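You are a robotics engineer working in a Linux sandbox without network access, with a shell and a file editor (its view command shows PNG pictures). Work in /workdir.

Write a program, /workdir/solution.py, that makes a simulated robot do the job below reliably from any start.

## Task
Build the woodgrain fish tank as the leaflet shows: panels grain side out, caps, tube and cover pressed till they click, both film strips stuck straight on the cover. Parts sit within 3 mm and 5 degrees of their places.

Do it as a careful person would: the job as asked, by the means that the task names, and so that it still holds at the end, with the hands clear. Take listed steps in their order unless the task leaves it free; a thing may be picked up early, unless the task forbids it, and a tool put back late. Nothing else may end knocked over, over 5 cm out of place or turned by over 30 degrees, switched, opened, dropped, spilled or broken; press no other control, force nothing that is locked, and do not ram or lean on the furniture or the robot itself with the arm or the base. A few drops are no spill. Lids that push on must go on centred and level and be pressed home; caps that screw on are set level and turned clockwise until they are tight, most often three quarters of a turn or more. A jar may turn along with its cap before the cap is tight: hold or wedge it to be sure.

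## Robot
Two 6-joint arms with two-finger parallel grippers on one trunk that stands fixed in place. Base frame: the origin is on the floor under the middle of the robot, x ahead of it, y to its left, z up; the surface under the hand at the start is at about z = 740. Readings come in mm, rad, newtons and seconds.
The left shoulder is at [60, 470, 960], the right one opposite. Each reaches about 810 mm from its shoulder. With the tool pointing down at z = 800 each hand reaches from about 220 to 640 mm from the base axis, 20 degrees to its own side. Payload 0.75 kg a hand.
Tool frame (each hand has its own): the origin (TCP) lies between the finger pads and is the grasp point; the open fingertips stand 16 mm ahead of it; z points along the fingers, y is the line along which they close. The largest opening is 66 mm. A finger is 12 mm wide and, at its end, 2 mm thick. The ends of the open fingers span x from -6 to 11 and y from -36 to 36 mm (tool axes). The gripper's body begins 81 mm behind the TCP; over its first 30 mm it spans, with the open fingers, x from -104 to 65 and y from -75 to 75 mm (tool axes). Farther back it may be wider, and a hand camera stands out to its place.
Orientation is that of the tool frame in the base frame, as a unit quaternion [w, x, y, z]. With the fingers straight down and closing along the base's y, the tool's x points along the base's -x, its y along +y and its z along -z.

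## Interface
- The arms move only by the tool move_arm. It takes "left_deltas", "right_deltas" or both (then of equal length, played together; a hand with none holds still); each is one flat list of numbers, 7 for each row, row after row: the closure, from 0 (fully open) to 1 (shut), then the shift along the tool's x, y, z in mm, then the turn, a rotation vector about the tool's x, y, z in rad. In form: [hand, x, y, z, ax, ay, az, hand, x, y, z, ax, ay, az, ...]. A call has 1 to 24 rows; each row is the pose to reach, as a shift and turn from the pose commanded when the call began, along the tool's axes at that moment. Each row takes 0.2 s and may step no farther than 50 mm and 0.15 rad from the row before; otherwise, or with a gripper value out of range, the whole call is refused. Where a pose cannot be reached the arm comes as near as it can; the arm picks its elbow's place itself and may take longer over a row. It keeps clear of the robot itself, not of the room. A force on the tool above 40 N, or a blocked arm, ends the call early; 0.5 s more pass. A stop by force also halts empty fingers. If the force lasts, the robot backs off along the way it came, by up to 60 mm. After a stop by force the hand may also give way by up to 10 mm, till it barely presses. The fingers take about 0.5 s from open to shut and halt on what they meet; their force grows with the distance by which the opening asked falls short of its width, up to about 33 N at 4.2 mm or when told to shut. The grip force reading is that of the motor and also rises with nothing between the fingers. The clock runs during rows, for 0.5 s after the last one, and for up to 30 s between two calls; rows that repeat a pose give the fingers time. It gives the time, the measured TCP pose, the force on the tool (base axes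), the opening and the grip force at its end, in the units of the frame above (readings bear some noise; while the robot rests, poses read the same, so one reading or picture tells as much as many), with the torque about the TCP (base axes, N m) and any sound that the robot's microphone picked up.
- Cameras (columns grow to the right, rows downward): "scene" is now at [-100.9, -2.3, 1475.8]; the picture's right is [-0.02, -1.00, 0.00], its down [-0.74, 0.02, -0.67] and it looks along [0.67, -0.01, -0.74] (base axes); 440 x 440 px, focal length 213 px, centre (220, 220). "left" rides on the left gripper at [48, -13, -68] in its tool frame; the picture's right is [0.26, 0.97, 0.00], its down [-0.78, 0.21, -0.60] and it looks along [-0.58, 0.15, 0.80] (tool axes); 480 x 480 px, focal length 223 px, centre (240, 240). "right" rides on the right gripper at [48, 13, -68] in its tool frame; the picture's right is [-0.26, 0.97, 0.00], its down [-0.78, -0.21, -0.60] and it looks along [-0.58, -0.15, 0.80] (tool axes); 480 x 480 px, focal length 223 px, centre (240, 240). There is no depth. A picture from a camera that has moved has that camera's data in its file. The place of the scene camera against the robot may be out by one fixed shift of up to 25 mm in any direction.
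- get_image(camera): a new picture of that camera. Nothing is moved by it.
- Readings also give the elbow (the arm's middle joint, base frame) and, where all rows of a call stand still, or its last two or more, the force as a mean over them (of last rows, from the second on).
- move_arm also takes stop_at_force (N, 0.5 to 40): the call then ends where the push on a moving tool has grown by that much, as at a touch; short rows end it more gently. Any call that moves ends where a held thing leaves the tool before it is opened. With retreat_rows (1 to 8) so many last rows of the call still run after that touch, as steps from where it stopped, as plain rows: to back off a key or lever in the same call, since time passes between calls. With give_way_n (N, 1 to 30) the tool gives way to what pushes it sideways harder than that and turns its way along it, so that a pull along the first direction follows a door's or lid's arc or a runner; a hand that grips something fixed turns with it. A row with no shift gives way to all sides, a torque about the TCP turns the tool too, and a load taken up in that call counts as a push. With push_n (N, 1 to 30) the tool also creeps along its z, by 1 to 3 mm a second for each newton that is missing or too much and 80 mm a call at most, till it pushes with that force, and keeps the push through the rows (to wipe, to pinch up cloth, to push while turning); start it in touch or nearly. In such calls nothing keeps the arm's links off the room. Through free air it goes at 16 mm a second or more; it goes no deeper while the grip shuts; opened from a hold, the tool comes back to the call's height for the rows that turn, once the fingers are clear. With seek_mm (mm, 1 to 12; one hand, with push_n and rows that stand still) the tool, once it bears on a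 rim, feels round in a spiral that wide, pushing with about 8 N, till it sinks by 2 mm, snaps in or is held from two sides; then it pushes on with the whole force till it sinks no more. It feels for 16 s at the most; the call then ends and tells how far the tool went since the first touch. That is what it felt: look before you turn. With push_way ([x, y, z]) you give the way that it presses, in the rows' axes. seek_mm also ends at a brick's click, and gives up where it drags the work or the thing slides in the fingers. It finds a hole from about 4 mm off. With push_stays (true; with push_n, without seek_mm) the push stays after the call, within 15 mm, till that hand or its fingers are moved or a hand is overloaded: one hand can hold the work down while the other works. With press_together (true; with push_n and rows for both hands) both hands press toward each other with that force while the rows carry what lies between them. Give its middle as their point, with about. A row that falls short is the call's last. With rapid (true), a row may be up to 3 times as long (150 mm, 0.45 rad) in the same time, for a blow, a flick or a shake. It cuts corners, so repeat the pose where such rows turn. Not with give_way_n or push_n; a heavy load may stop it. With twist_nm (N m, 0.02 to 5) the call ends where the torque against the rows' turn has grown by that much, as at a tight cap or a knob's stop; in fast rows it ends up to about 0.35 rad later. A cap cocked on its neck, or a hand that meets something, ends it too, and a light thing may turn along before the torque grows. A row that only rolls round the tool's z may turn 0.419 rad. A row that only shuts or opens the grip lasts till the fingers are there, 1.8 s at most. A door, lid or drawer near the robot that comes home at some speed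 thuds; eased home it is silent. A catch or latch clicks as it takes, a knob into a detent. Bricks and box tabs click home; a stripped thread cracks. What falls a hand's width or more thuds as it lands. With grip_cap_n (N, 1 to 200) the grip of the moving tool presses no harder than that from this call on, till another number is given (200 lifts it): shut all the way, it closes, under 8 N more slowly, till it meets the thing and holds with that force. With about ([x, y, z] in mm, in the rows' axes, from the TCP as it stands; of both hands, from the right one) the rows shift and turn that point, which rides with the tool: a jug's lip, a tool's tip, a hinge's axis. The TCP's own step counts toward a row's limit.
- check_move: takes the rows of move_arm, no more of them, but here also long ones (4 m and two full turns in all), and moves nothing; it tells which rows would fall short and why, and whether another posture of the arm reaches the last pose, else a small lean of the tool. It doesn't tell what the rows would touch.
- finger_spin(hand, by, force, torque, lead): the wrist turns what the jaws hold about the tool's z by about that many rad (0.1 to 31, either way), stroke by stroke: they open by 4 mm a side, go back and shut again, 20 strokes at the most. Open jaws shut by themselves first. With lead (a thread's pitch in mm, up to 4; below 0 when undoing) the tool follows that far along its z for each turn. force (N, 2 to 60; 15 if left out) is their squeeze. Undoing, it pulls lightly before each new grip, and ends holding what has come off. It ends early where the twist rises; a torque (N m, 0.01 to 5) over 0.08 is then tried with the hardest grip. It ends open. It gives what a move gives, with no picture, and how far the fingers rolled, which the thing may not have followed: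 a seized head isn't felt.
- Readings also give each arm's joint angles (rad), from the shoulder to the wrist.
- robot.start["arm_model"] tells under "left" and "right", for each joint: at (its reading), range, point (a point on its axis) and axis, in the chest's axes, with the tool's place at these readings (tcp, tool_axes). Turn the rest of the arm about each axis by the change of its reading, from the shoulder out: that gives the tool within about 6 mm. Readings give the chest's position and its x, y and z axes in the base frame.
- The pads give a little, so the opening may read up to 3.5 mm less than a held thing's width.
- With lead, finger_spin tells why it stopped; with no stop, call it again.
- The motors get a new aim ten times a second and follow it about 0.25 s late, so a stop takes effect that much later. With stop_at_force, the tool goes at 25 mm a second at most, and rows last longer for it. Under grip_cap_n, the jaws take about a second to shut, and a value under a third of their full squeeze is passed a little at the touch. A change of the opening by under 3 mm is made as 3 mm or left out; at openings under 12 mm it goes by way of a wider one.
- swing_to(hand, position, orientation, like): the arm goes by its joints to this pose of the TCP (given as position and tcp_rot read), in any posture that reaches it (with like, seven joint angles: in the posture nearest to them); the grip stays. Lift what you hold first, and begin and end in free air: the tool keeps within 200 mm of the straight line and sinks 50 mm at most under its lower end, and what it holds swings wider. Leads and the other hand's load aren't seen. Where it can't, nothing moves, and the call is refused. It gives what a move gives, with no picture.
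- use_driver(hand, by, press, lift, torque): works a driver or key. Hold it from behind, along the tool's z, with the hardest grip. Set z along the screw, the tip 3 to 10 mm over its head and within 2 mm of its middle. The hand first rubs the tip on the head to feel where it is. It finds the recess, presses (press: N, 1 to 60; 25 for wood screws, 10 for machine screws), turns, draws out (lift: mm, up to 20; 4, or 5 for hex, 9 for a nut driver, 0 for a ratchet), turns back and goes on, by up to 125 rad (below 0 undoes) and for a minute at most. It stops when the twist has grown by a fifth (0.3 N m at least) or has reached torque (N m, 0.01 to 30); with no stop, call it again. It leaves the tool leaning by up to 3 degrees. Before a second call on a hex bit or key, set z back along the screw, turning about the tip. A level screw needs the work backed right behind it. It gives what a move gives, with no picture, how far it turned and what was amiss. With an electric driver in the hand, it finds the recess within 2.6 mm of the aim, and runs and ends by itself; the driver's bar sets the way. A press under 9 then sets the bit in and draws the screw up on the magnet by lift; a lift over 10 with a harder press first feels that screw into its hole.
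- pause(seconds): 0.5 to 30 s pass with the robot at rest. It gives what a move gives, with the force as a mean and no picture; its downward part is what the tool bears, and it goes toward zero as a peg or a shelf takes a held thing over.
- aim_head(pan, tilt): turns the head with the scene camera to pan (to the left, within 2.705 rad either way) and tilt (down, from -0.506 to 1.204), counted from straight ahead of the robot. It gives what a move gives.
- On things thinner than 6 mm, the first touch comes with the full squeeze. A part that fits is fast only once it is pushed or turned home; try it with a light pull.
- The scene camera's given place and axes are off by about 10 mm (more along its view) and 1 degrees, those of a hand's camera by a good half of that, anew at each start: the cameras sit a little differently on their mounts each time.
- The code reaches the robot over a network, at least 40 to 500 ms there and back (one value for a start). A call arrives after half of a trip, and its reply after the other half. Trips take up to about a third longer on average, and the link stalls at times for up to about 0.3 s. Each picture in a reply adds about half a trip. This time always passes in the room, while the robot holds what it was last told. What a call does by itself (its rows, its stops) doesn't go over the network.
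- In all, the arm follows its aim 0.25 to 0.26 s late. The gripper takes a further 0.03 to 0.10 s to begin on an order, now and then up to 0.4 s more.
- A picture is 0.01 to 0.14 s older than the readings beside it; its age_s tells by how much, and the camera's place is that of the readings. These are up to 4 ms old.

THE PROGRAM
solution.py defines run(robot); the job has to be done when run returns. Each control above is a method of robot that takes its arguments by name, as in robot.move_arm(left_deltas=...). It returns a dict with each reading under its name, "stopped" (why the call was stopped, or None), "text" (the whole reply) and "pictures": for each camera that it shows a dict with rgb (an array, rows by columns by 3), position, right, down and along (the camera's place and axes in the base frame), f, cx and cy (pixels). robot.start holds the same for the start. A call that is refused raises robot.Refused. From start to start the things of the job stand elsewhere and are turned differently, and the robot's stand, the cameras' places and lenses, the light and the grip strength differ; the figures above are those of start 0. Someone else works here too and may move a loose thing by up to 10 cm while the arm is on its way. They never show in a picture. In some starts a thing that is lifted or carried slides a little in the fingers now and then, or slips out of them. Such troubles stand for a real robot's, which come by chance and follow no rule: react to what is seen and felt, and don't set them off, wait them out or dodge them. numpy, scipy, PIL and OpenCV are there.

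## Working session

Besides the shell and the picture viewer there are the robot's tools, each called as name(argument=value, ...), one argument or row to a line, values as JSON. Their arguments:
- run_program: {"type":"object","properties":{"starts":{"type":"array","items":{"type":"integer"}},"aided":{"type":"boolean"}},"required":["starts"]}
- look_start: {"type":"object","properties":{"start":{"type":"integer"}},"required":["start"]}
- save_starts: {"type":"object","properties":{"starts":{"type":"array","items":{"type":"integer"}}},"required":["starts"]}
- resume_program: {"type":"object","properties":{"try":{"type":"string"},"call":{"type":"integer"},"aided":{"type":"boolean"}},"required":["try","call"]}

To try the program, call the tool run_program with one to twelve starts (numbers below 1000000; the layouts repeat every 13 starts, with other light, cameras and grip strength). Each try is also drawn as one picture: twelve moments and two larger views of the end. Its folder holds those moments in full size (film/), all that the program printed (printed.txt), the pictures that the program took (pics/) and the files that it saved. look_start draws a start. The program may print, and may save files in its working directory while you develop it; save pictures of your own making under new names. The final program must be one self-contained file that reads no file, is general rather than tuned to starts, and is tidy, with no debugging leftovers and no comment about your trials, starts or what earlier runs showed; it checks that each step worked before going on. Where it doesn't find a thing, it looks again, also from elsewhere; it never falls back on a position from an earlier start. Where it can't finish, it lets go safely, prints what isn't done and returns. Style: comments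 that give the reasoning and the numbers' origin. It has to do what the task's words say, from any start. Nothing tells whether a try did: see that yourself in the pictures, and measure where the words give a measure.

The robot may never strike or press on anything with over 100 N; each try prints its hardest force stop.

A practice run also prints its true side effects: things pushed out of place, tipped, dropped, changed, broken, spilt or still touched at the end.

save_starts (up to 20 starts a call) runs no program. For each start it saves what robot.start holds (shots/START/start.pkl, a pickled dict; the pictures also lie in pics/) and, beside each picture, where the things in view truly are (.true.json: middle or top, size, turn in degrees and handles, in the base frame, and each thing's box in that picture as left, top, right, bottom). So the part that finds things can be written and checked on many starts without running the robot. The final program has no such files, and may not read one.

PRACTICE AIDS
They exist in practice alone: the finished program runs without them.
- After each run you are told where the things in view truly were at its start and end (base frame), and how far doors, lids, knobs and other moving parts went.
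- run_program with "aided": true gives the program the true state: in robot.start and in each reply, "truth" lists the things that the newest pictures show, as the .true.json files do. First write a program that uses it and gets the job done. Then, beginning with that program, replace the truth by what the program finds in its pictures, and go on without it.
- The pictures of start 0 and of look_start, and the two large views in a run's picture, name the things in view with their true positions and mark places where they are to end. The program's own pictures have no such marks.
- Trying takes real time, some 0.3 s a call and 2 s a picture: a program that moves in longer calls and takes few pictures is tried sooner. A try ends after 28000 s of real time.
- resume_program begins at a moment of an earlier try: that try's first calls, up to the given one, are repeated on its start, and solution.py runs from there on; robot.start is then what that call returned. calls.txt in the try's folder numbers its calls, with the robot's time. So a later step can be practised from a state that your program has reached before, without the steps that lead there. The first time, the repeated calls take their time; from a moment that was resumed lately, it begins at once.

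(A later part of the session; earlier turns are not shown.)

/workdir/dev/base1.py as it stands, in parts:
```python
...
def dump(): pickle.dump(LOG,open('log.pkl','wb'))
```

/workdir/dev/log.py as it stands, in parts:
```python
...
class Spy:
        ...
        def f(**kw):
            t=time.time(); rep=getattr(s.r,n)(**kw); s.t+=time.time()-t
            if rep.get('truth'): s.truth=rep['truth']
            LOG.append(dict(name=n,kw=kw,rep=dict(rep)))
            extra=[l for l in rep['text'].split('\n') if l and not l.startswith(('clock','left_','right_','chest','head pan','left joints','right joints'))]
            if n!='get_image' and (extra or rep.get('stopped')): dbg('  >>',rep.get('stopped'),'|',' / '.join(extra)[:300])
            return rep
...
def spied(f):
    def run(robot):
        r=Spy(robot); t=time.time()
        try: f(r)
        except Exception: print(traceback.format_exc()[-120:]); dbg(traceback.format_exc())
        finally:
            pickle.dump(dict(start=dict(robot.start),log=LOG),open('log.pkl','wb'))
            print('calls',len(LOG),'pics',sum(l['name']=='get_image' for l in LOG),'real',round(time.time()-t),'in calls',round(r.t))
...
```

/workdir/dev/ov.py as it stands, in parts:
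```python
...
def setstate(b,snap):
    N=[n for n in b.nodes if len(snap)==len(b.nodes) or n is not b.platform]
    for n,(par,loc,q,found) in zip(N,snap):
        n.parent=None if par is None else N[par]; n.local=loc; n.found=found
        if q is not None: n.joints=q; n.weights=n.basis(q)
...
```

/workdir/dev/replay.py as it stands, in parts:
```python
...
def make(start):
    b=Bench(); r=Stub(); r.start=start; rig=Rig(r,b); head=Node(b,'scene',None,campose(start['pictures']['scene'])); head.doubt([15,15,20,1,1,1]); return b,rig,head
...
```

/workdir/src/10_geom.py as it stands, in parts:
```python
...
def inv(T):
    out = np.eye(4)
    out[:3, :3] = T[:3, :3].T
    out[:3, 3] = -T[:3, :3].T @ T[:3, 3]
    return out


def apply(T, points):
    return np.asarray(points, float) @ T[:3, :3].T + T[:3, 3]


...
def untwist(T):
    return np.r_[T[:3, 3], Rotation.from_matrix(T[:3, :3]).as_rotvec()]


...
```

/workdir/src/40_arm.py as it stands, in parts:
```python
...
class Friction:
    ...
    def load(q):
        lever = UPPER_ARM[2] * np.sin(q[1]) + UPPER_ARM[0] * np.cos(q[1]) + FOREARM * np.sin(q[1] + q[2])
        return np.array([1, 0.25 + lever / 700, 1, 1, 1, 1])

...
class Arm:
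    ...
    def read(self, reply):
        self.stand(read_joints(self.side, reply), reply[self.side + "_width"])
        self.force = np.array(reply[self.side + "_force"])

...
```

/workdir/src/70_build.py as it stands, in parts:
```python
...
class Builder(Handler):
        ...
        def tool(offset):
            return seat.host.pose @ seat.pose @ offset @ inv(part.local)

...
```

```bash
cd /workdir && cat src/60_skills.py src/65_handle.py src/70_build.py exp/e3.py
```

```text
# ----------------------------------------------------------------------------
# Looking and getting about
# ----------------------------------------------------------------------------

# Postures of the left hand from which its camera overlooks its half of the table, high above
# all things: x, y, z, then heading, tilt and roll in degrees. The right hand mirrors them.
# They differ in every joint, so the same pictures calibrate the arm.
LOOKOUTS = ((480, 250, 990, -100, -10, 10), (420, 120, 980, -60, 10, 20), (300, 120, 970, -20, 0, -30),
            (300, 330, 1000, -10, 0, 0), (540, 190, 1000, -10, 10, -10), (500, 380, 1000, 0, 0, -25))


class Scout:
    """Keeps the bench's model true to what the cameras show."""

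    def __init__(self, robot):
        self.robot, self.bench = robot, Bench()
        self.rig = Rig(robot, self.bench)
        scene = robot.start["pictures"]["scene"]
        pose = shift(*scene["position"])
        pose[:3, :3] = Rotation.from_matrix(np.transpose([scene["right"], scene["down"], scene["along"]])).as_matrix()
        self.head = Node(self.bench, "scene", None, pose)
        self.head.doubt([15, 15, 20, 1, 1, 1])
        self.lenses = {arm: View(robot.start["pictures"][arm.side], arm.camera) for arm in self.rig.arms}

    def picture(self, camera):
        return View(self.robot.get_image(camera=camera.name)["pictures"][camera.name], camera)

    def room(self, arm, more=()):
        return Room(standing(self.bench) + carried(self.bench, self.rig.other(arm)) + list(more))

    def travel(self, arm, angles):
        require(np.isfinite(arm.strain(angles)), "out of reach")
        if np.abs(angles - arm.tool.angles).max() < 0.03:
            return
        path = clear_path(arm, angles, self.room(arm))
        require(path, "no clear way")
        require(self.rig.follow({arm: path}, 150 if arm.held else 210), "stopped on the way")
        if arm.held:
            arm.held.unsettle(1)

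    def stand_aside(self, arm):
        """Takes an arm out of the other's way."""
        self.travel(arm, np.r_[0.1, PARK[1:3], arm.tool.angles[3:] if arm.held else PARK[3:]])

    def make_way_for(self, arm):
        other = self.rig.other(arm)
        try:
            self.stand_aside(other)
        except Trouble:
            self.stand_aside(arm)
            self.stand_aside(other)

    def look(self, camera):
        """Updates the filter from a new picture. A part that isn't where it was expected is
        sought nearby, and failing that counts as lost."""
        bench, view = self.bench, self.picture(camera)
        bodies = [finger for arm in self.rig.arms for finger in arm.fingers] + bench.bodies()
        saved = bench.save()
        supports = bench.fit(view, bodies)
        seen = {part: tally(supports[body] for body in part.group) for part in bench.parts if part.found and not part.seated}
        strays = [part for part, (share, count) in seen.items() if share < 0.5 and count * (1 - share) > 7 + part.radius / 6]
        if strays:
            bench.restore(saved)
            supports = bench.fit(view, [body for body in bodies if not any(map(body.rides_on, strays))])
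        for part in strays:
            saved = bench.save()
            part.unsettle(5 if part.hand else 12)
            supports.update(bench.fit(view, part.group))
            share, count = tally(supports[body] for body in part.group)
            if share < 0.7 or count < seen[part][1] / 2:
                bench.restore(saved)
                # Poor light may explain half of the edges missing; whether a hand still has it, the fingers tell.
                part.mark(seen[part][0] > 0.33 or bool(part.hand))
        view.supports = supports
        return view

    def lookout(self, arm, index):
        x, y, z, heading, tilt, roll = LOOKOUTS[index] * np.array([1, SIDE[arm.side]] * 3)
        return inverse(arm.side, shift(x, y, z) @ turn(2, heading * DEG) @ turn(1, np.pi - tilt * DEG) @ turn(2, roll * DEG))

    def get_bearings(self):
        """Finds the board, and each hand camera's place against it, from scratch."""
        bench = self.bench
        for arm in self.rig.arms:
            self.rig.swing(arm, PARK)
        view = self.picture(self.head)
        find_board(bench, view)
        require(bench.fit(view, bench.bodies())[bench.board][0] > 0.5, "the board isn't in sight")
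        sights = [Sight(bench, view)]
        for part in (bench.leaflet, bench.plinth):
            find(part, sights)
        for arm in self.rig.arms:
            for index in range(len(LOOKOUTS)):
                self.travel(arm, self.lookout(arm, index))
                view, saved = self.picture(arm.camera), bench.save()
                bench.fit(view, arm.fingers)
                shares = [share for share, count in bench.fit(view, bench.bodies()).values() if count > 15]
                if len(shares) > 2 and np.mean(shares) > 0.78:
                    break
                bench.restore(saved)
            else:
                raise Trouble(f"the {arm.side} camera's pictures don't match the scene")
            sights.append(Sight(bench, view))
        self.search(sights, 4)

    def search(self, sights=(), at_least=1):
        """Looks from one lookout after another till all parts are found."""
        bench, arms = self.bench, [arm for arm in self.rig.arms if not arm.held]
        order = range(1 if sights else 0, len(LOOKOUTS))
        if not sights:
            for arm in self.rig.arms:
                self.stand_aside(arm)
            sights = [Sight(bench, self.look(self.head))]
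        for batch in (order[:at_least + 1], order[at_least + 1:]):
            for arm in arms if batch else ():
                for index in batch:
                    self.travel(arm, self.lookout(arm, index))
                    sights.append(Sight(bench, self.look(arm.camera)))
                self.stand_aside(arm)
            for sight in sights:
                sight.predict(bench)
            for part in bench.parts:
                if not part.found and not part.seated:
                    find(part, sights)
            if all(part.found for part in bench.parts):
                break


# ----------------------------------------------------------------------------
# Taking, passing and setting down
# ----------------------------------------------------------------------------

class Handler(Scout):
    def reach(self, arm, pose, speed=70.0, within=1.5, tries=3):
        """A straight move through free air, repeated while the readings show it to be off."""
        for _ in range(tries):
            require(self.rig.follow({arm: arm.line(pose)}, speed), "stopped on the way")
            if np.linalg.norm(untwist(inv(pose) @ arm.tool.pose) * [1, 1, 1, 80, 80, 80]) < within:
                break

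    def clasp(self, arm, part, grasp):
        """Shuts the fingers. They centre the part and turn its faces to theirs."""
        self.rig.grip({arm: 0.0})
        if not arm.feels(grasp):
            self.rig.grip({arm: grasp.opening})
            return False
        off = untwist(shift(*-TIP) @ inv(arm.tool.pose) @ part.pose @ grasp.pose @ shift(*TIP))
        local = shift(*TIP) @ twist(off * [1, 0, 1, 0, 1, 0]) @ shift(*-TIP) @ inv(grasp.pose)
        part.put(arm.tool, local, [1.5, 0.5, 1.5, 1, 2, 1], inv(local) @ shift(*TIP))
        arm.held, arm.grasp = part, grasp
        return True

    def approach(self, part, arm, grasp):
        """Brings the open hand over the part, looks closely, and goes down round it."""
        def way():
            require(part.found, f"the {part.name} has been moved")
            if part.hand:
                return [-part.rise * (part.pose @ grasp.pose)[:3, 2]]
            shifts = way_out(arm, part, part.pose, grasp, Room(standing(self.bench, part), 0.3))
            require(shifts, f"no room round the {part.name}")
            return shifts

        if not part.hand:
            self.make_way_for(arm)
        self.rig.grip({arm: OPEN})
        for _ in range(2):
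            hover = shift(*way()[-1]) @ part.pose @ grasp.pose
            self.travel(arm, arm.solve(hover))
            self.look(arm.camera)
            shifts = way()
            if np.linalg.norm(hover[:3, 3] - shifts[-1] - (part.pose @ grasp.pose)[:3, 3]) < 6:
                break
        self.rig.grip({arm: grasp.opening})
        for step in shifts[-2::-1]:
            self.reach(arm, shift(*step) @ part.pose @ grasp.pose)
        self.reach(arm, part.pose @ grasp.pose)
        return shifts

    def withdraw(self, arm, shifts):
        start = arm.tool.pose
        for step in shifts:
            self.reach(arm, shift(*step) @ start, tries=1)

    def pick(self, part, arm, grasp):
        shifts = self.approach(part, arm, grasp)
        gripped = self.clasp(arm, part, grasp)
        self.withdraw(arm, shifts)
        require(gripped, f"missed the {part.name}")
        self.look(arm.camera)

    def let_go(self, arm, parent, local, sigmas):
        """Opens the hand, which leaves the part at about that pose on the parent, and takes it away upward."""
        part, arm.held = arm.held, None
        self.rig.grip({arm: arm.grasp.opening})
        part.put(parent, local, sigmas, inv(local) @ shift(*local[:3, 3]))
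        self.withdraw(arm, [45 * EZ])

    def set_down(self, arm, goal):
        part, board = arm.held, self.bench.board
        self.travel(arm, arm.solve(shift(z=part.rise) @ goal @ inv(part.local)))
        self.look(arm.camera)
        self.reach(arm, shift(z=6) @ goal @ inv(part.local))
        self.rig.follow({arm: arm.line(shift(z=-1.5) @ goal @ inv(part.local))}, 20, free=False)
        self.let_go(arm, board, inv(board.pose) @ goal, [3, 3, 0.5, 0.3, 0.3, 3])
        self.look(arm.camera)

    def hand_over(self, first, second):
        giver, taker, part = first.arm, second.arm, first.arm.held
        self.travel(giver, giver.solve(first.goal @ inv(part.local)))
        self.approach(part, taker, second.grasp)
        if self.clasp(taker, part, second.grasp):
            giver.held = None
            self.rig.grip({giver: giver.grasp.opening})
            part.unsettle(2)
        empty = giver if taker.held else taker
        self.withdraw(empty, [-part.rise * empty.tool.pose[:3, 2]])
        require(taker.held, f"the other hand missed the {part.name}")
        self.stand_aside(giver)

    def slide(self, part, leg):
        """Drags a thing that is too heavy to lift by a corner."""
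        arm, board = leg.arm, self.bench.board
        shifts = self.approach(part, arm, leg.grasp)
        if not self.clasp(arm, part, leg.grasp):
            self.withdraw(arm, shifts)
            raise Trouble(f"missed the {part.name}")
        level = inv(board.pose) @ part.pose
        level = board.pose @ shift(*level[:2, 3]) @ turn(2, yaw_of(level))
        start = arm.tool.pose
        goal = shift(z=1) @ leg.goal @ inv(level) @ start
        # The drag bends the soft arm by about 4 mm.
        self.rig.follow({arm: arm.line(shift(*4 * unit((goal - start)[:2, 3])) @ goal)}, 40, free=False)
        level = inv(board.pose) @ arm.tool.pose @ inv(start) @ level
        self.let_go(arm, board, shift(*level[:2, 3]) @ turn(2, yaw_of(level)), [8, 8, 0.3, 0.1, 0.1, 5])
        self.rig.grip({arm: OPEN})
        self.travel(arm, self.lookout(arm, 1))
        self.look(arm.camera)

    def recover(self):
        """After a trouble: notes what has slipped out, and lifts the hands into free air."""
        for arm in self.rig.arms:
            if arm.held and not arm.feels(arm.grasp):
                part, arm.held = arm.held, None
                part.hand_to(self.bench.board)
                part.mark(False)
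                self.rig.grip({arm: arm.grasp.opening})
            lifted = shift(z=55) @ arm.tool.pose
            cramped = not Room(standing(self.bench)).admits_arm(arm, arm.tool.angles, arm.width, 25)
            if cramped and np.isfinite(arm.strain(arm.solve(lifted))):
                self.rig.follow({arm: arm.line(lifted)}, 50, free=False)

    def watch(self, arm, part, host, goal):
        """Brings the other hand's camera to where it best sees the part go to its goal."""
        other = self.rig.other(arm)
        room = self.room(other, arm.pieces(arm.solve(goal @ inv(part.local)), arm.grasp.opening))
        angles = best_viewpoint(other, room, part, host, self.lenses[other])
        require(angles is not None, "no place to look from")
        self.rig.grip({other: OPEN})
        self.travel(other, angles)
        return other.camera


# ----------------------------------------------------------------------------
# Fitting parts into their seats
# ----------------------------------------------------------------------------

# A part's place: its pose on the host, the way in (poses against that one), the height
# under which it has surely entered, and whether it has to be pressed till it clicks.
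Seat = collections.namedtuple("Seat", "host pose way entered clicks")

# Where a part catches, it is tried again this far off the aim.
ASIDES = [shift(x, y) for x, y in ((0, 0), (0, 0), (1, 0), (-1, 0), (0, 1), (0, -1), (1.5, 1.5), (-1.5, -1.5))]


def straight_way(first, last):
    return [shift(z=first), shift(z=last)]


def tilted_way(length, entry, lead):
    """For a part with 1 mm of play lengthwise, too little to hit: one end goes in ahead and short
    of its stop, is pushed up to that, and so leaves all the play to the other end."""
    tilt = turn(0, -lead / length)
    return [shift(0, -2.5, entry + 6 + lead / 2) @ tilt, shift(0, -2.5, entry + lead / 5) @ tilt,
            shift(0, 2, entry - lead / 6) @ tilt, shift(0, 1.5, entry - lead)]


def height(part, seat):
    """How far the part's highest end is above its place."""
    return (apply(part.pose, part.skin) - apply(seat.host.pose @ seat.pose, part.skin))[:, 2].max()


class Builder(Handler):
    def stations(self):
        """Places to which the plinth can be slid, the best first. The arms' reaches overlap
        only near the robot and its middle line."""
        bench, plinth = self.bench, self.bench.plinth
        room, rim = Room(standing(bench, plinth)), plinth.skin[plinth.skin[:, 2] > 7]
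        middle = 15 - bench.board.pose[1, 3]
        for x, y in sorted(itertools.product(range(0, 76, 15), range(-45, 76, 15)), key=lambda at: np.hypot(1.3 * at[0], at[1])):
            goal = bench.board.pose @ shift(20 + x, middle + y)
            way = untwist(inv(plinth.pose) @ goal)
            if all(room.admits(plinth.pose @ twist(way * share), rim, 5 * share) for share in np.linspace(1, 0.2, 9)):
                yield goal

    def shift_plinth(self, goal):
        """It trails behind the corner by which it is dragged, so each pull takes the one that is farthest out."""
        plinth = self.bench.plinth
        for _ in range(4):
            way = untwist(inv(plinth.pose) @ goal)
            if np.linalg.norm(way * [1, 1, 0, 0, 0, 120]) < 12:
                return
            hands = [(arm, grasp._replace(pose=pose, penalty=grasp.penalty - np.linalg.norm((goal - plinth.pose) @ pose[:, 3]) / 8))
                     for arm in self.rig.arms for part in plinth.group for grasp in part.grasps
                     for pose in [inv(plinth.pose) @ part.pose @ grasp.pose]]
            room = Room(standing(self.bench))
            here = Holds(plinth, hands, [plinth.pose], room)
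            options = (leg for share in (1, 0.5) for leg in legs(here, Holds(plinth, hands, [plinth.pose @ twist(way * share)], room)))
            leg = next(options, None)
            require(leg, "no hand can take hold of the plinth")
            self.slide(plinth, leg)

    def goals(self, part, seat):
        pose = seat.host.pose @ seat.pose
        return [pose @ spin for spin in turned(np.eye(4), 0, 360, 15)] if part.small else [pose]

    def best_route(self, parts, seat):
        for regrip in (False, True):
            routes = {part: plan_route(part, self.goals(part, seat), self.rig.arms, regrip) for part in parts}
            if any(routes.values()):
                return min((option for option in routes.items() if option[1]), key=lambda option: sum(leg.cost for leg in option[1]))
        return None, None

    def advance(self, parts, seat):
        """Takes the next step that brings one of the parts toward the seat. Tells whether it is in."""
        if not all(part.found for part in self.bench.parts):
            self.search()
        loose = [part for part in parts if part.hand] or [part for part in parts if part.found and not part.seated]
        require(loose and seat.host.found, "a part isn't in sight")
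        part, route = self.best_route(loose, seat)
        require(route, "no hand can take it there")
        leg = route[0]
        if not part.hand:
            self.pick(part, leg.arm, leg.grasp)
        elif len(route) == 1:
            self.insert(leg.arm, seat._replace(pose=inv(seat.host.pose) @ leg.goal))
        elif leg.goal[2, 3] > 850:
            self.hand_over(*route)
        else:
            self.set_down(leg.arm, leg.goal)
        return part.seated

    def persist(self, step, *args):
        """Repeats a step till it says that it is done, mending troubles on the way."""
        troubles = []
        for _ in range(20):
            try:
                if step(*args):
                    return
            except (Trouble, self.robot.Refused) as trouble:
                troubles.append(str(trouble))
                self.recover()
                require(troubles.count(troubles[-1]) < 4, troubles[-1])
        raise Trouble("it gets no farther")

    def push(self, arm, force, pose=None, offsets=((0, 0),) * 3):
        """Bears down at the present height, where the hand is or at offsets from a pose."""
        pose = arm.tool.pose if pose is None else pose
        drop = (apply(arm.tool.pose, TIP) - apply(pose, TIP))[2]
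        self.rig.command({arm: [arm.pushing(shift(x, y, drop) @ pose, -force * EZ) for x, y in offsets]})

    def press(self, arm):
        """Pushes ever harder till something clicks; by the task that takes 25 N at most."""
        clicks = self.rig.clicks
        for force in range(8, 33, 4):
            self.push(arm, force)
            if self.rig.clicks > clicks:
                break

    def rub(self, arm, seat):
        """Circles round the aim under a light push, till a part that stands on its seat's rim drops in."""
        angles = np.linspace(0, 2.5 * np.pi, 13)
        aim = seat.host.pose @ seat.pose @ inv(arm.held.local)
        for radius in (0.7, 1.5, 2.5, 3.5, 4.5):
            self.push(arm, 4, aim, radius * np.c_[np.cos(angles), np.sin(angles)])
            self.push(arm, 6)
            if height(arm.held, seat) < seat.entered:
                break

    def insert(self, arm, seat):
        part, rig, clicks = arm.held, self.rig, self.rig.clicks

        def tool(offset):
            return seat.host.pose @ seat.pose @ offset @ inv(part.local)

        def entered():
            part.unsettle(1)
            self.bench.plinth.unsettle(1.5)
            self.look(camera)
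            return height(part, seat) < seat.entered

        self.travel(arm, arm.solve(tool(shift(z=part.rise))))
        self.look(arm.camera)
        camera = self.watch(arm, part, seat.host, seat.host.pose @ seat.pose)
        self.look(camera)
        for aside in ASIDES:
            self.reach(arm, tool(seat.way[0]), 40, tries=1)
            self.look(arm.camera)
            self.look(camera)
            rig.follow({arm: arm.line(*(tool(aside @ pose) for pose in seat.way[1:]))}, 15, free=False)
            if not entered():
                if part in self.bench.panels or part is self.bench.tube:
                    continue  # they would only swing round between the pads
                self.rub(arm, seat)
                if not entered():
                    continue
            if seat.way[-1][2, 3] > 5:
                rig.follow({arm: arm.line(tool(shift(z=1)))}, 30, free=False)
            self.push(arm, 3)
            if seat.clicks and rig.clicks == clicks:
                self.press(arm)
            self.push(arm, 0)
            if rig.clicks > clicks if seat.clicks else entered() and height(part, seat) < 4:
                break
        else:
            raise Trouble(f"the {part.name} won't go home")
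        part.seated = True
        self.let_go(arm, seat.host, seat.pose, [0.7, 0.7, 2, 1, 1, 0.5])
        self.bench.plinth.unsettle(1.5)
        self.look(camera)


def steps(bench):
    """The leaflet's steps 2 to 8: what is to be done, the parts that can serve, and the seat."""
    plinth, (x, y) = bench.plinth, POSTS[0]
    for name, parts, yaw, out in (("back", bench.panels[2:], 180, x), ("front", bench.panels[2:], 0, x),
                                  ("right", bench.panels[:2], 90, y), ("left", bench.panels[:2], -90, y)):
        way = tilted_way(np.ptp(parts[0].skin[:, 1]), 40, 12)
        yield f"the {name} panel", parts, Seat(plinth, turn(2, yaw * DEG) @ shift(-out, 0, FLOOR), way, 37, False)
    for name, post in zip(("back left", "back right", "front left", "front right"), POSTS):
        yield f"the {name} cap", bench.caps, Seat(plinth, shift(*post, POST_TOP), straight_way(16, 2.5), 5, True)
    yield "the tank", [bench.tank], Seat(plinth, shift(z=FLOOR), straight_way(62, 30), 37, False)
    yield "the hood", [bench.hood], Seat(bench.tank, shift(z=115), straight_way(12, -0.5), 2.7, False)
    yield "the tube", [bench.tube], Seat(bench.hood, shift(LAMP, 0, 20), tilted_way(136, 19, 9), 16, True)
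    yield "the cover", [bench.cover], Seat(bench.hood, shift(PADS, 0, 9), straight_way(28, 0), 3, True)


def run(robot):
    h=builder(robot); b,rig=h.bench,h.rig
    if not h.more:
        h.get_bearings()
        h.shift_plinth(next(h.stations())); dbg('plinth',s6(b.plinth.pose))
    for i,(name,parts,seat) in enumerate(steps(b)):
        if i<h.more.get('step',0): continue
        checkpoint(h,step=i); dbg('=====',name); h.persist(h.advance,parts,seat)
    checkpoint(h,step=12)
```

```bash
cd /workdir && cat dev/ov.py dev/c.py dev/d.sh dev/ed.py dev/fake.py; ls runs/019_start7 runs/019_start7/film; cat runs/019_start7/dbg.txt | cut -c1-330; python3 dev/c.py 019_start7 402 412 strip
```

```text
# ov.py run cols size call[:name[:half]][-] ...   pictures with the fitted edges ('-' at the end: without)
exec(open('/workdir/dev/replay.py').read())
def setstate(b,snap):
    N=[n for n in b.nodes if len(snap)==len(b.nodes) or n is not b.platform]
    for n,(par,loc,q,found) in zip(N,snap):
        n.parent=None if par is None else N[par]; n.local=loc; n.found=found
        if q is not None: n.joints=q; n.weights=n.basis(q)
if __name__=='__main__':
  D=load(sys.argv[1]); b,rig,head=make(D['start']); ims=[]; size=int(sys.argv[3])
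  for a in sys.argv[4:]:
    plain=a.endswith('-'); i,*z=a.rstrip('-').split(':'); e=D['log'][int(i)-1]; (k,p),=e['rep']['pictures'].items()
    v=View(p,head if k=='scene' else getattr(rig,k).camera); setstate(b,e['after'] if 'after' in e else next(l['after'] for l in D['log'][int(i)::-1] if 'after' in l))
    B=[f for a_ in rig.arms for f in a_.fingers]+b.bodies(); crop=None; w=v.size
    if z:
        w=2*int(z[-1])
        if len(z)==3: u=[int(z[0]),int(z[1])]
        else:
            X=getattr(rig,z[0]).tool.pose[:3,3] if z[0] in SIDE else [apply(q.pose,q.middle) for q in b.parts if (q.hand if z[0]=='held' else z[0] in q.name)][0]
            u=v.pixels(apply(inv(v.camera.pose),X)); u=u if k=='scene' else v.size-1-u
        crop=(*u,w)
    ims.append(overlay(b,v,p['rgb'],[] if plain else B,size/w,crop,flip=k!='scene',text=f'{i} {k[0]}')[:size,:size])
  sheet(ims,int(sys.argv[2]))
import sys,pickle
D=pickle.load(open(f'/workdir/runs/{sys.argv[1]}/log.pkl','rb'))
for i in range(int(sys.argv[2]),int(sys.argv[3])+1):
    e=D['log'][i-1]; r=e['rep']
    print(i,e['name'],{k[0]:len(v)//7 for k,v in e['kw'].items() if 'deltas' in k},r.get('clock'),*[f"{s[0]} {r[s+'_position']} w{r[s+'_width']} g{r[s+'_gripper_force']} f{r[s+'_force']}" for s in ('left','right') if s+'_width' in r],[(t['centre'],t['yaw'],t['tilt']) for t in r.get('truth') or [] if len(sys.argv)>4 and sys.argv[4] in t['name']])
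#!/bin/bash
# d.sh run [first call] [last call]: the debug log, shortened
awk -v a=${2:-0} -v b=${3:-99999} '/^\[/{n=substr($1,2)+0} n>=a && n<=b' /workdir/runs/$1/dbg.txt | grep -v '^ \|checkpoint\|^$' | sed 's/finger\* [0-9./]* \?//g; s/  */ /g' | cut -c1-190
def sub(f,a,b):
    f=f if '/' in f else __import__('glob').glob(f'/workdir/src/{f}*')[0]
    s=open(f).read(); assert s.count(a)==1,(f,a,s.count(a)); open(f,'w').write(s.replace(a,b))
def between(f,a,b,new):
    """replaces from the start of a up to (not including) b; b=None: to the end"""
    f=f if '/' in f else __import__('glob').glob(f'/workdir/src/{f}*')[0]
    s=open(f).read(); assert s.count(a)==1,(f,a,s.count(a)); i=s.index(a); j=len(s) if b is None else s.index(b,i+1); open(f,'w').write(s[:i]+new+s[j:])
exec(open('/workdir/dev/replay.py').read())
RUNS={s:f'010_start{s if s!=2 else 15}/../010_start{s if s!=2 else 15}' for s in range(13) if s!=10}
def truths():
    if os.path.exists('/workdir/dev/truths.pkl'): return pickle.load(open('/workdir/dev/truths.pkl','rb'))
    import json
    R={s:alltruth(pickle.load(open(f'/workdir/runs/010_start{s if s!=2 else 15}/log.pkl','rb'))) for s in range(13) if s!=10}
    T={}
    for k in (10,23):
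        for f in glob.glob(f'/workdir/shots/{k}/pics/000_*.true.json'):
            for t in json.load(open(f))['things']: T[(t['name'],round(t['centre'][0]/8),round(t['centre'][1]/8)) if 'cap' in t['name'] else t['name']]=t
    R[10]=list(T.values()); pickle.dump(R,open('/workdir/dev/truths.pkl','wb')); return R
def staged(s):
    TT=truths()[s]; b,rig,head=make(pickle.load(open('/workdir/shots/0/start.pkl','rb')))
    tu=[t for t in TT if t['name']=='lamp tube'][0]; TB=truepose(tu); TB[2,3]=749; TB=TB@shift(110,300); caps=iter(b.caps); b.board.put(None,TB,np.ones(6))
    b.leaflet.put(b.board,shift(310,40,-9),np.zeros(6)); b.leaflet.found=True
    for t in TT:
        n=t['name'].split()[-1]
        if n in('plinth','tank','hood','cover','cap','leaflet'):
            p=next(caps,None) if n=='cap' else getattr(b,n); P=inv(TB)@truepose(t)
            if n=='hood': P=settle(p,P)
            if n=='cap' and t['tilt']: P=P@shift(z=2)@p.rests[1]
            p.put(b.board,P,np.ones(6)*.5); p.found=True
    for a in rig.arms: a.stand(PARK,66.)
    return b,rig,head
def why(b,part,arm,pose,n=4):
    H=Holds(part,[(arm,g) for g in part.grasps],[pose],None); c=H.costs[0]; out=[f'{np.isfinite(c).sum()} in reach']
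    for k in np.argsort(c)[:min(n,np.isfinite(c).sum())]:
        g=part.grasps[k]; q=arm.solve(pose@g.pose); P,M=arm.cloud(q,g.opening+2); hit=[]
        for nd in b.solids():
            if not nd.hand and nd is not part:
                R=Room([(pc,nd.pose) for pc in nd.pieces])
                if not R.admits(pose@g.pose,P,M): hit.append((nd.name,next(p.round().astype(int).tolist() for p,m in zip(P,M) if not R.admits(pose@g.pose,[p],m))))
        out.append(f'{c[k]:.1f} tilt {np.arccos(-(pose@g.pose)[2,2])/DEG:.0f} q {q.round(1)} {hit}')
    print(part.name,arm.side,pose[:3,3].round(),*out,sep='\n  ')
runs/019_start7:
calls.txt
ck417.pkl
dbg.txt
film
film.png
log.pkl
pics
printed.txt
solution.py

runs/019_start7/film:
00_0s.png
01_24s.png
02_74s.png
03_96s.png
04_140s.png
05_179s.png
06_265s.png
07_334s.png
08_465s.png
09_579s.png
10_758s.png
11_816s.png
[399]   look l 0.90/624 short panel 0.40/42
[400]   look r 0.91/651 cap 0.67/24 cap 0.56/16
[400] above [(24.1, array([0.9, 0.5, 0.4])), (24.4, array([ 0.1, -1.8, -0.9]))] [('strip', [310.0, 50.0, 772.0], [176.0, 27.0, 1.0], -90.0, 0), ('strip', [365.0, 50.0, 772.0], [176.0, 27.0, 1.0], -90.0, 0), ('cover', [489.0, 30.0, 896.0], [190.0, 56.0, 30.0], -90.0, 0)]
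[402]   look l 0.91/555 short panel 0.25/20
[403]   look r 0.90/621 short panel 0.52/25 cap 0.55/38
[403] beside [(24.1, array([0.1, 0.8, 1.5])), (24.4, array([ 0.6,  0.1, -0.4]))] [('strip', [310.0, 50.0, 772.0], [176.0, 27.0, 1.0], -90.0, 0), ('strip', [365.0, 50.0, 772.0], [176.0, 27.0, 1.0], -90.0, 0), ('cover', [489.0, 30.0, 896.0], [190.0, 56.0, 30.0], -90.0, 0)]
[405]   look l 0.89/613 plinth 0.68/146 short panel 0.62/26
[406]   look r 0.95/560 long panel 0.38/13
[406] under [(24.1, array([-0.8,  0.6,  0.3])), (24.4, array([ 0.3, -0.3, -1.3]))] [('strip', [310.0, 50.0, 772.0], [176.0, 27.0, 1.0], -90.0, 0), ('strip', [365.0, 50.0, 772.0], [176.0, 27.0, 1.0], -90.0, 0), ('cover', [489.0, 30.0, 896.0], [190.0, 56.0, 30.0], -90.0, 0)]
[408]   >> stopped in row 1 (left hand): the force on the tool passed its limit at 40 N (the readings are from after the stop); the commanded pose is now the measured one | stops so far: 1, the hardest at 40 N / stopped in row 1 (left hand): the force on the tool passed its limit at 40 N (the readings are from after the stop); t
[409]   look l 0.88/255 finger* 0.58/12 film strip 0.00/21
[410]   look r 0.66/272 finger* 0.06/16 finger* 0.00/11 finger* 0.03/37 film strip 0.22/27
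[410] shut [(0.0, array([0.4, 0.8, 0.4])), (0.0, array([-0.6, -0.5,  0.2]))] [('strip', [313.0, 40.0, 782.0], [176.0, 27.0, 1.0], -89.0, 0), ('strip', [368.0, 44.0, 772.0], [176.0, 27.0, 1.0], -89.0, 0), ('cover', [489.0, 30.0, 896.0], [190.0, 56.0, 30.0], -90.0, 0)]
[411]   >> None | stops so far: 1, the hardest at 40 N
[412]   look l 0.75/246 finger* 0.15/20 finger* 0.17/30 film strip 0.12/16
[413]   look r 0.76/248 finger* 0.08/26 finger* 0.00/21 film strip 0.41/17
[413] lifted [(0.0, array([ 0.4, -1.1, -0.9])), (0.0, array([ 0.1, -0.5, -1.3]))] [('strip', [313.0, 43.0, 772.0], [176.0, 27.0, 1.0], -89.0, 0), ('strip', [368.0, 44.0, 772.0], [176.0, 27.0, 1.0], -89.0, 0), ('cover', [489.0, 30.0, 896.0], [190.0, 56.0, 30.0], -90.0, 0)]
[414]   >> None | stops so far: 1, the hardest at 40 N
[415]   >> None | stops so far: 1, the hardest at 40 N
[416]   look l 0.75/268 finger* 0.15/34 finger* 0.30/20 plinth 0.56/25
[417]   look r 0.72/277 finger* 0.17/30 finger* 0.07/40
[417] over [(0.0, array([-1.6,  0.7, -0.1])), (0.0, array([-0.5, -0.2,  0.5]))] [('strip', [313.0, 43.0, 772.0], [176.0, 27.0, 1.0], -89.0, 0), ('strip', [368.0, 44.0, 772.0], [176.0, 27.0, 1.0], -89.0, 0), ('cover', [489.0, 30.0, 896.0], [190.0, 56.0, 30.0], -90.0, 0)]
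[417] checkpoint
[418]   >> None | stops so far: 1, the hardest at 40 N
[419]   look l 0.72/177 finger* 0.20/20 plinth 0.50/32
[420]   look r 0.74/219 finger* 0.12/26 finger* 0.00/10
[420] near [(0.0, array([ 0.2,  1.2, -0.4])), (0.0, array([-2.4, -1. , -1. ]))] [('strip', [313.0, 43.0, 772.0], [176.0, 27.0, 1.0], -89.0, 0), ('strip', [368.0, 44.0, 772.0], [176.0, 27.0, 1.0], -89.0, 0), ('cover', [489.0, 30.0, 896.0], [190.0, 56.0, 30.0], -90.0, 0)]
[421]   >> None | stops so far: 1, the hardest at 40 N
[422]   look l 0.74/194 finger* 0.00/12 plinth 0.46/41 long panel 0.62/8
[423]   look r 0.72/197 finger* 0.05/21 finger* 0.00/11
[423] down [(0.0, array([ 0.6,  0.1, -1. ])), (0.0, array([ 0.7,  0.3, -0.9]))] [('strip', [313.0, 43.0, 772.0], [176.0, 27.0, 1.0], -89.0, 0), ('strip', [368.0, 44.0, 772.0], [176.0, 27.0, 1.0], -89.0, 0), ('cover', [489.0, 30.0, 896.0], [190.0, 56.0, 30.0], -90.0, 0)]
[424]   >> None | stops so far: 1, the hardest at 40 N
[425]   look l 0.85/240 plinth 0.42/38
[426]   look r 0.74/196 finger* 0.05/21 finger* 0.00/11 long panel 0.62/8
[426] left open [(5.9, array([ 0.1, -1.1, -1. ])), (0.0, array([ 1.6,  0.8, -1.7]))] [('strip', [313.0, 43.0, 772.0], [176.0, 27.0, 1.0], -89.0, 0), ('strip', [368.0, 44.0, 772.0], [176.0, 27.0, 1.0], -89.0, 0), ('cover', [489.0, 30.0, 896.0], [190.0, 56.0, 30.0], -90.0, 0)]
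[427]   >> None | stops so far: 1, the hardest at 40 N
[428]   look l 0.80/328 plinth 0.50/46 short panel 0.58/93
[429]   look r 0.73/199 finger* 0.05/21 finger* 0.00/11 long panel 0.50/8
[429] left out [(5.9, array([-0.2, -0.8, -1. ])), (0.0, array([ 1.2,  1.3, -0.2]))] [('strip', [313.0, 43.0, 772.0], [176.0, 27.0, 1.0], -89.0, 0), ('strip', [368.0, 44.0, 772.0], [176.0, 27.0, 1.0], -89.0, 0), ('cover', [489.0, 30.0, 896.0], [190.0, 56.0, 30.0], -90.0, 0)]
[430]   >> None | stops so far: 1, the hardest at 40 N
[431]   >> None | stops so far: 1, the hardest at 40 N
[432]   look l 0.79/327 plinth 0.46/46 short panel 0.59/92
[433]   look r 0.91/316 finger* 0.68/50
[433] right out [(5.9, array([ 0.6,  1. , -0.4])), (5.9, array([-0.9, -0.5,  0.1]))] [('strip', [313.0, 43.0, 772.0], [176.0, 27.0, 1.0], -89.0, 0), ('strip', [368.0, 44.0, 772.0], [176.0, 27.0, 1.0], -89.0, 0), ('cover', [489.0, 30.0, 896.0], [190.0, 56.0, 30.0], -90.0, 0)]
402 get_image {} None [([310.0, 50.0, 772.0], -90.0, 0), ([365.0, 50.0, 772.0], -90.0, 0)]
403 get_image {} None [([310.0, 50.0, 772.0], -90.0, 0), ([365.0, 50.0, 772.0], -90.0, 0)]
404 move_arm {'l': 8, 'r': 8} 778.5 l [299.9, 131.1, 777.1] w24.1 g0.1 f[-0.8, 0.6, 0.3] r [320.8, -33.4, 787.6] w24.4 g0.1 f[0.3, -0.3, -1.3] [([310.0, 50.0, 772.0], -90.0, 0), ([365.0, 50.0, 772.0], -90.0, 0)]
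405 get_image {} None [([310.0, 50.0, 772.0], -90.0, 0), ([365.0, 50.0, 772.0], -90.0, 0)]
406 get_image {} None [([310.0, 50.0, 772.0], -90.0, 0), ([365.0, 50.0, 772.0], -90.0, 0)]
407 move_arm {'l': 7, 'r': 7} 781.5 l [299.4, 133.8, 785.7] w24.1 g0.4 f[0.9, 0.7, -1.1] r [321.3, -36.6, 795.0] w24.4 g0.1 f[2.2, 1.2, -0.5] [([310.0, 50.0, 774.0], -90.0, 0), ([365.0, 50.0, 772.0], -90.0, 0)]
408 move_arm {'l': 4, 'r': 4} 782.4 l [299.8, 134.7, 785.8] w0.0 g25.3 f[0.4, 0.8, 0.4] r [321.2, -37.1, 795.1] w0.0 g24.1 f[-0.6, -0.5, 0.2] [([313.0, 42.0, 778.0], -89.0, 0), ([368.0, 44.0, 772.0], -89.0, 0)]
409 get_image {} None [([313.0, 40.0, 782.0], -89.0, 0), ([368.0, 44.0, 772.0], -89.0, 0)]
410 get_image {} None [([313.0, 40.0, 782.0], -89.0, 0), ([368.0, 44.0, 772.0], -89.0, 0)]
411 move_arm {'l': 10, 'r': 10} 786.0 l [303.0, 130.8, 829.6] w0.0 g23.4 f[0.4, -1.1, -0.9] r [323.3, -34.6, 843.4] w0.0 g23.9 f[0.1, -0.5, -1.3] [([313.0, 43.0, 772.0], -89.0, 0), ([368.0, 44.0, 772.0], -89.0, 0)]
412 get_image {} None [([313.0, 43.0, 772.0], -89.0, 0), ([368.0, 44.0, 772.0], -89.0, 0)]
```

```bash
cd /workdir && python3 dev/ov.py 019_start7 3 440 402- 405- 409- 403- 406- 410- && python3 - <<'E'
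import pickle
D=pickle.load(open('/workdir/runs/019_start7/log.pkl','rb'))
print(D['log'][407]['rep']['text']); print(D['log'][407]['kw'])
E
```

```text
Traceback (most recent call last):
  File "/workdir/dev/ov.py", line 9, in <module>
    D=load(sys.argv[1]); b,rig,head=make(D['start']); ims=[]; size=int(sys.argv[3])
                                    ~~~~^^^^^^^^^^^^
  File "<string>", line 4, in make
KeyError: 'scene'
```

View /workdir/v/a.png

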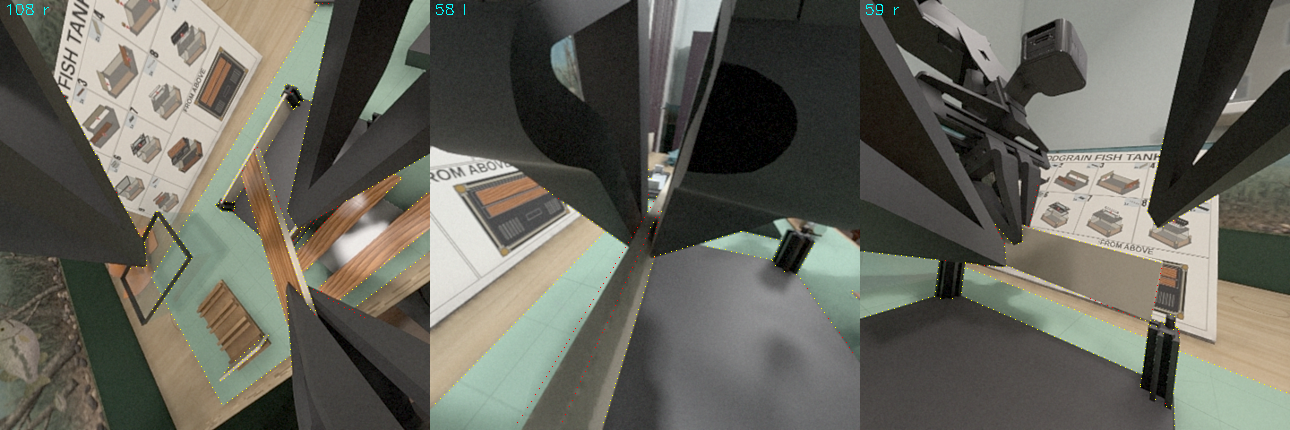

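```bash
cd /workdir && sed -i 's/pickle.dump(dict(start=dict(robot.start),log=LOG)/pickle.dump(dict(start=dict(r.start),log=LOG)/' dev/log.py && python3 - <<'E'
import pickle
D=pickle.load(open('/workdir/runs/019_start7/log.pkl','rb'))
print(D['log'][407]['rep']['text']); print({k:[round(x,3) for x in v] for k,v in D['log'][407]['kw'].items()})
D['start']=pickle.load(open('/workdir/runs/018_start7/ck393.pkl','rb'))['start']
pickle.dump(D,open('/workdir/runs/019_start7/log.pkl','wb'))
E
python3 dev/ov.py 019_start7 3 440 402- 405- 409- 403- 406- 410-
```

```text
clock: 782.4
left_position: [299.8, 134.7, 785.8]
left_tcp_rot: [-0.018, 0.009, 0.9, -0.435]
left_force: [0.4, 0.8, 0.4]
left_mean force: [-0.44, 3.21, 0.7]
left_ft_torque: [0.02, -0.04, 0.04]
left_width: 0.0
left_gripper_force: 25.3
left_joint angles: [0.627, 0.52, 0.0, 2.264, 1.84, 0.75, -1.094]
left_elbow: [223.3, 352.9, 1190.9]
right_position: [321.2, -37.1, 795.1]
right_tcp_rot: [-0.018, 0.045, 0.889, 0.456]
right_force: [-0.6, -0.5, 0.2]
right_mean force: [1.53, 1.79, -1.02]
right_ft_torque: [-0.03, -0.02, -0.01]
right_width: 0.0
right_gripper_force: 24.1
right_joint angles: [0.806, 0.618, 0.0, 1.991, 1.939, 0.639, -0.859]
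right_elbow: [213.9, -309.1, 1170.0]
left joints allow a turn about the tool's z of: [1.92, -4.014]
right joints allow a turn about the tool's z of: [3.84, -2.094]
chest position: [0.1, -0.2, 960.0]
chest axes: [[1.0, 0.0, 0.0], [0.0, 1.0, 0.0], [0.0, 0.0, 1.0]]
head pan, tilt: [-0.065, 1.072]
stops so far: 1, the hardest at 40 N
stopped in row 1 (left hand): the force on the tool passed its limit at 40 N (the readings are from after the stop); the commanded pose is now the measured one
{'left_deltas': [1.0, 0.0, 0.0, 0.0, 0.0, 0.0, 0.0, 1.0, 0.0, 0.0, 0.0, 0.0, 0.0, 0.0, 1.0, 0.0, 0.0, 0.0, 0.0, 0.0, 0.0, 1.0, 0.0, 0.0, 0.0, 0.0, 0.0, 0.0], 'right_deltas': [1.0, 0.0, 0.0, 0.0, 0.0, 0.0, 0.0, 1.0, 0.0, 0.0, 0.0, 0.0, 0.0, 0.0, 1.0, 0.0, 0.0, 0.0, 0.0, 0.0, 0.0, 1.0, 0.0, 0.0, 0.0, 0.0, 0.0, 0.0]}
```

View /workdir/v/a.png

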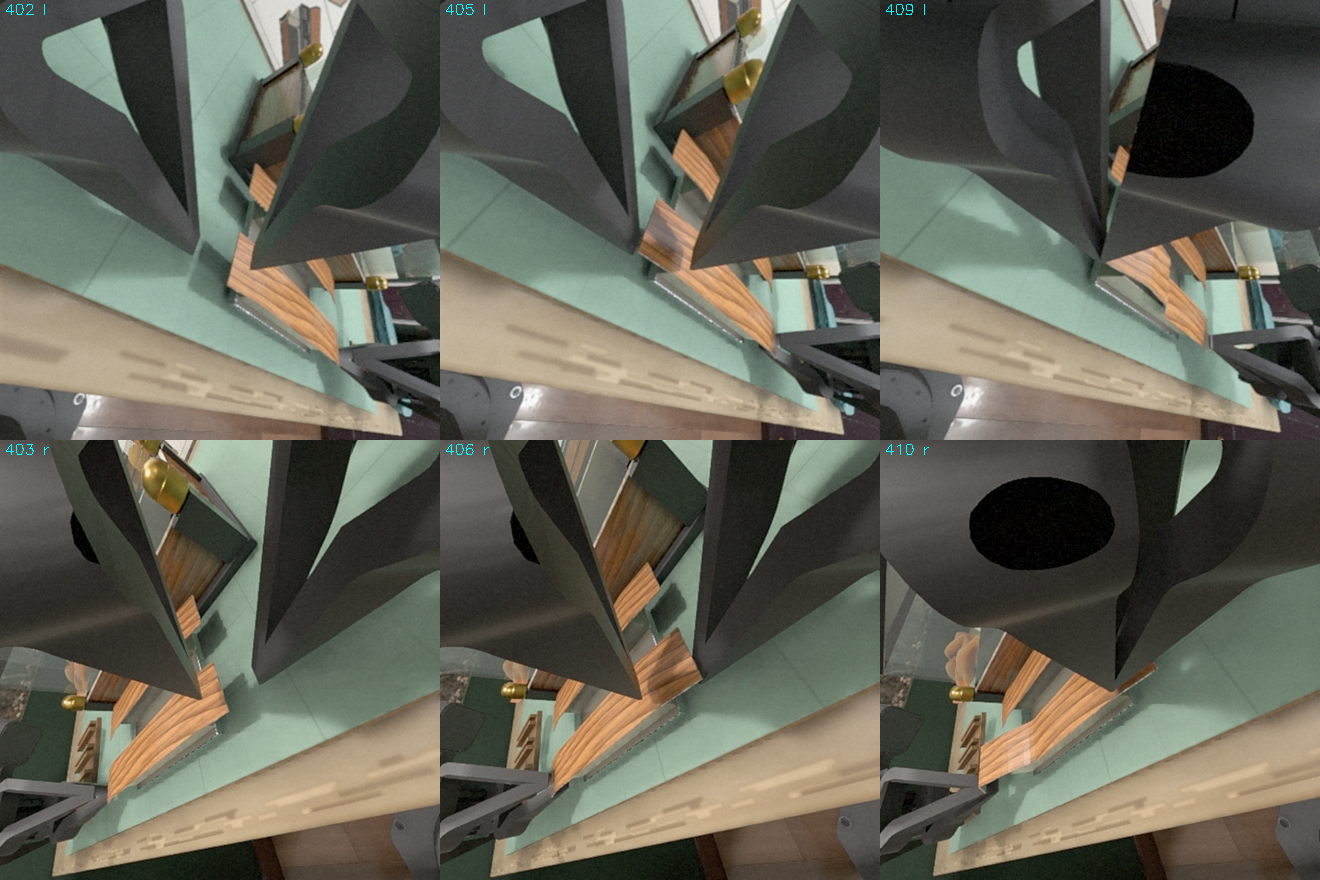

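```bash
cd /workdir && python3 dev/ov.py 019_start7 3 440 405:300:300:110- 409:300:320:100- 412:300:320:150- 406:200:290:110- 410:190:300:110- 413:200:300:150-
```

```text
(no output)
```

View /workdir/v/a.png

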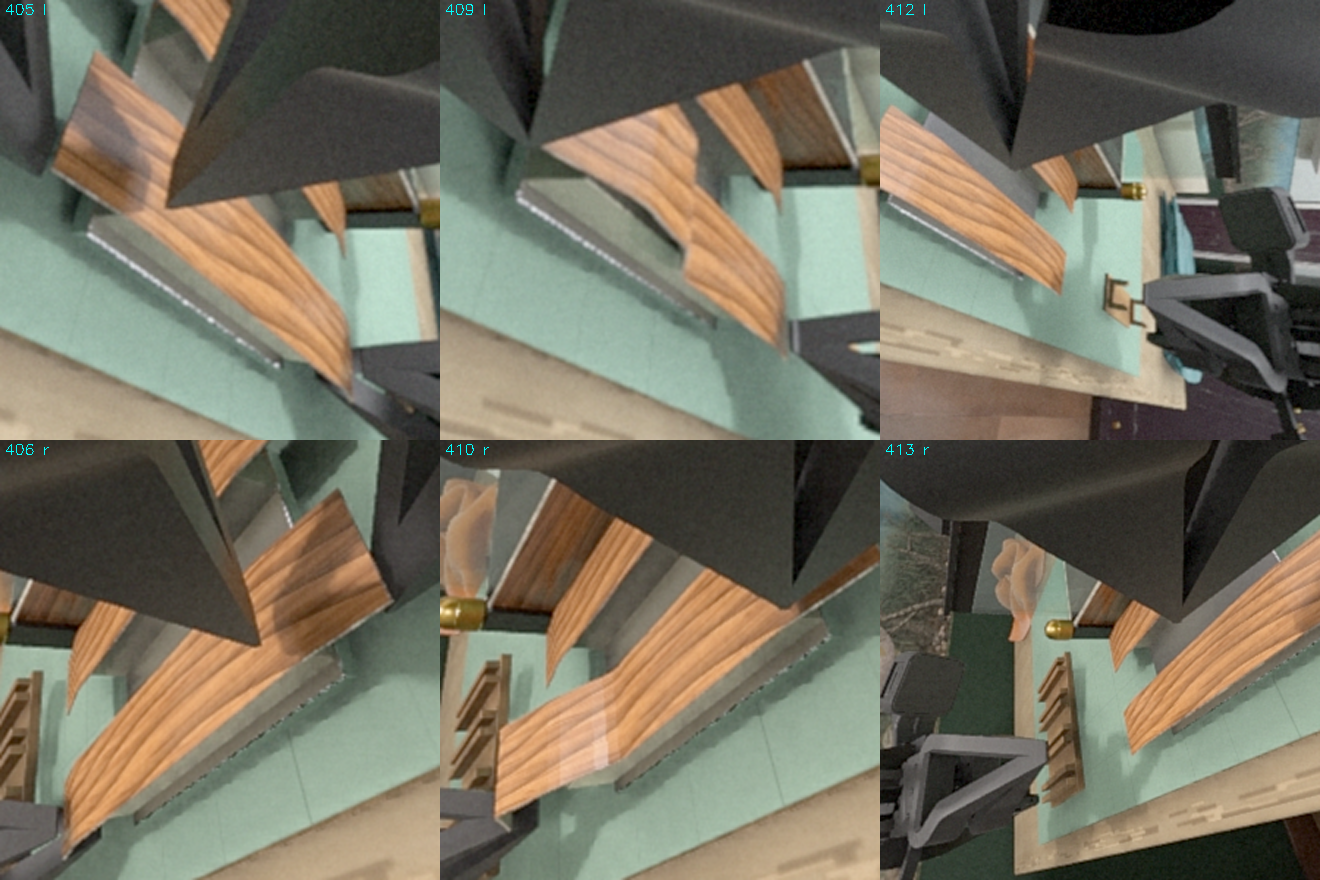

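```bash
cd /workdir && python3 dev/ov.py 019_start7 3 440 402:260:280:60 405:250:270:60 405:365:370:40 403:230:280:60 406:250:250:60 406:120:380:40; python3 - <<'E'
exec(open('/workdir/dev/ov.py').read().split("if __name__")[0])
np.set_printoptions(precision=1,suppress=True)
D=load('019_start7'); b,rig,head=make(D['start'])
for i in (403,406,410):
    setstate(b,D['log'][i-1]['after'])
    S=inv(b.strips[0].pose)
    print(i,untwist(b.strips[0].local)*[1,1,1,57,57,57])
    for a in rig.arms:
        print('  ',a.side,[apply(S@f.pose,[0,0,16]) for f in a.fingers],(S@a.tool.pose)[:3,2],(S@a.tool.pose)[:3,0])
E
```

```text
403 [-27.9   0.2  24.1  -0.1   0.   -0. ]
   left [array([  2.5, 102.3, -12.5]), array([ 2.3, 87.5,  6.5])] [ 0.  -0.8 -0.6] [-1. -0. -0.]
   right [array([  1.9, -85.6,   6.8]), array([   1.9, -100.6,  -12.5])] [ 0.   0.8 -0.6] [-1.  0. -0.]
406 [-27.8   0.2  24.2  -0.1  -0.   -0. ]
   left [array([ -0.3,  79.5, -15.1]), array([-0.2, 64.6,  3.8])] [ 0.  -0.8 -0.6] [-1. -0.  0.]
   right [array([  0.7, -62.8,   4.6]), array([  0.6, -77.8, -14.6])] [ 0.   0.8 -0.6] [-1.  0.  0.]
410 [-27.8   0.2  24.2  -0.1  -0.   -0. ]
   left [array([-0.6, 75.6,  3. ]), array([-0.6, 75.6,  3. ])] [-0.  -0.8 -0.6] [-1. -0.  0.]
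   right [array([  1.2, -74.1,   2.3]), array([  1.2, -74.1,   2.3])] [ 0.   0.8 -0.6] [-1.  0. -0.]
```

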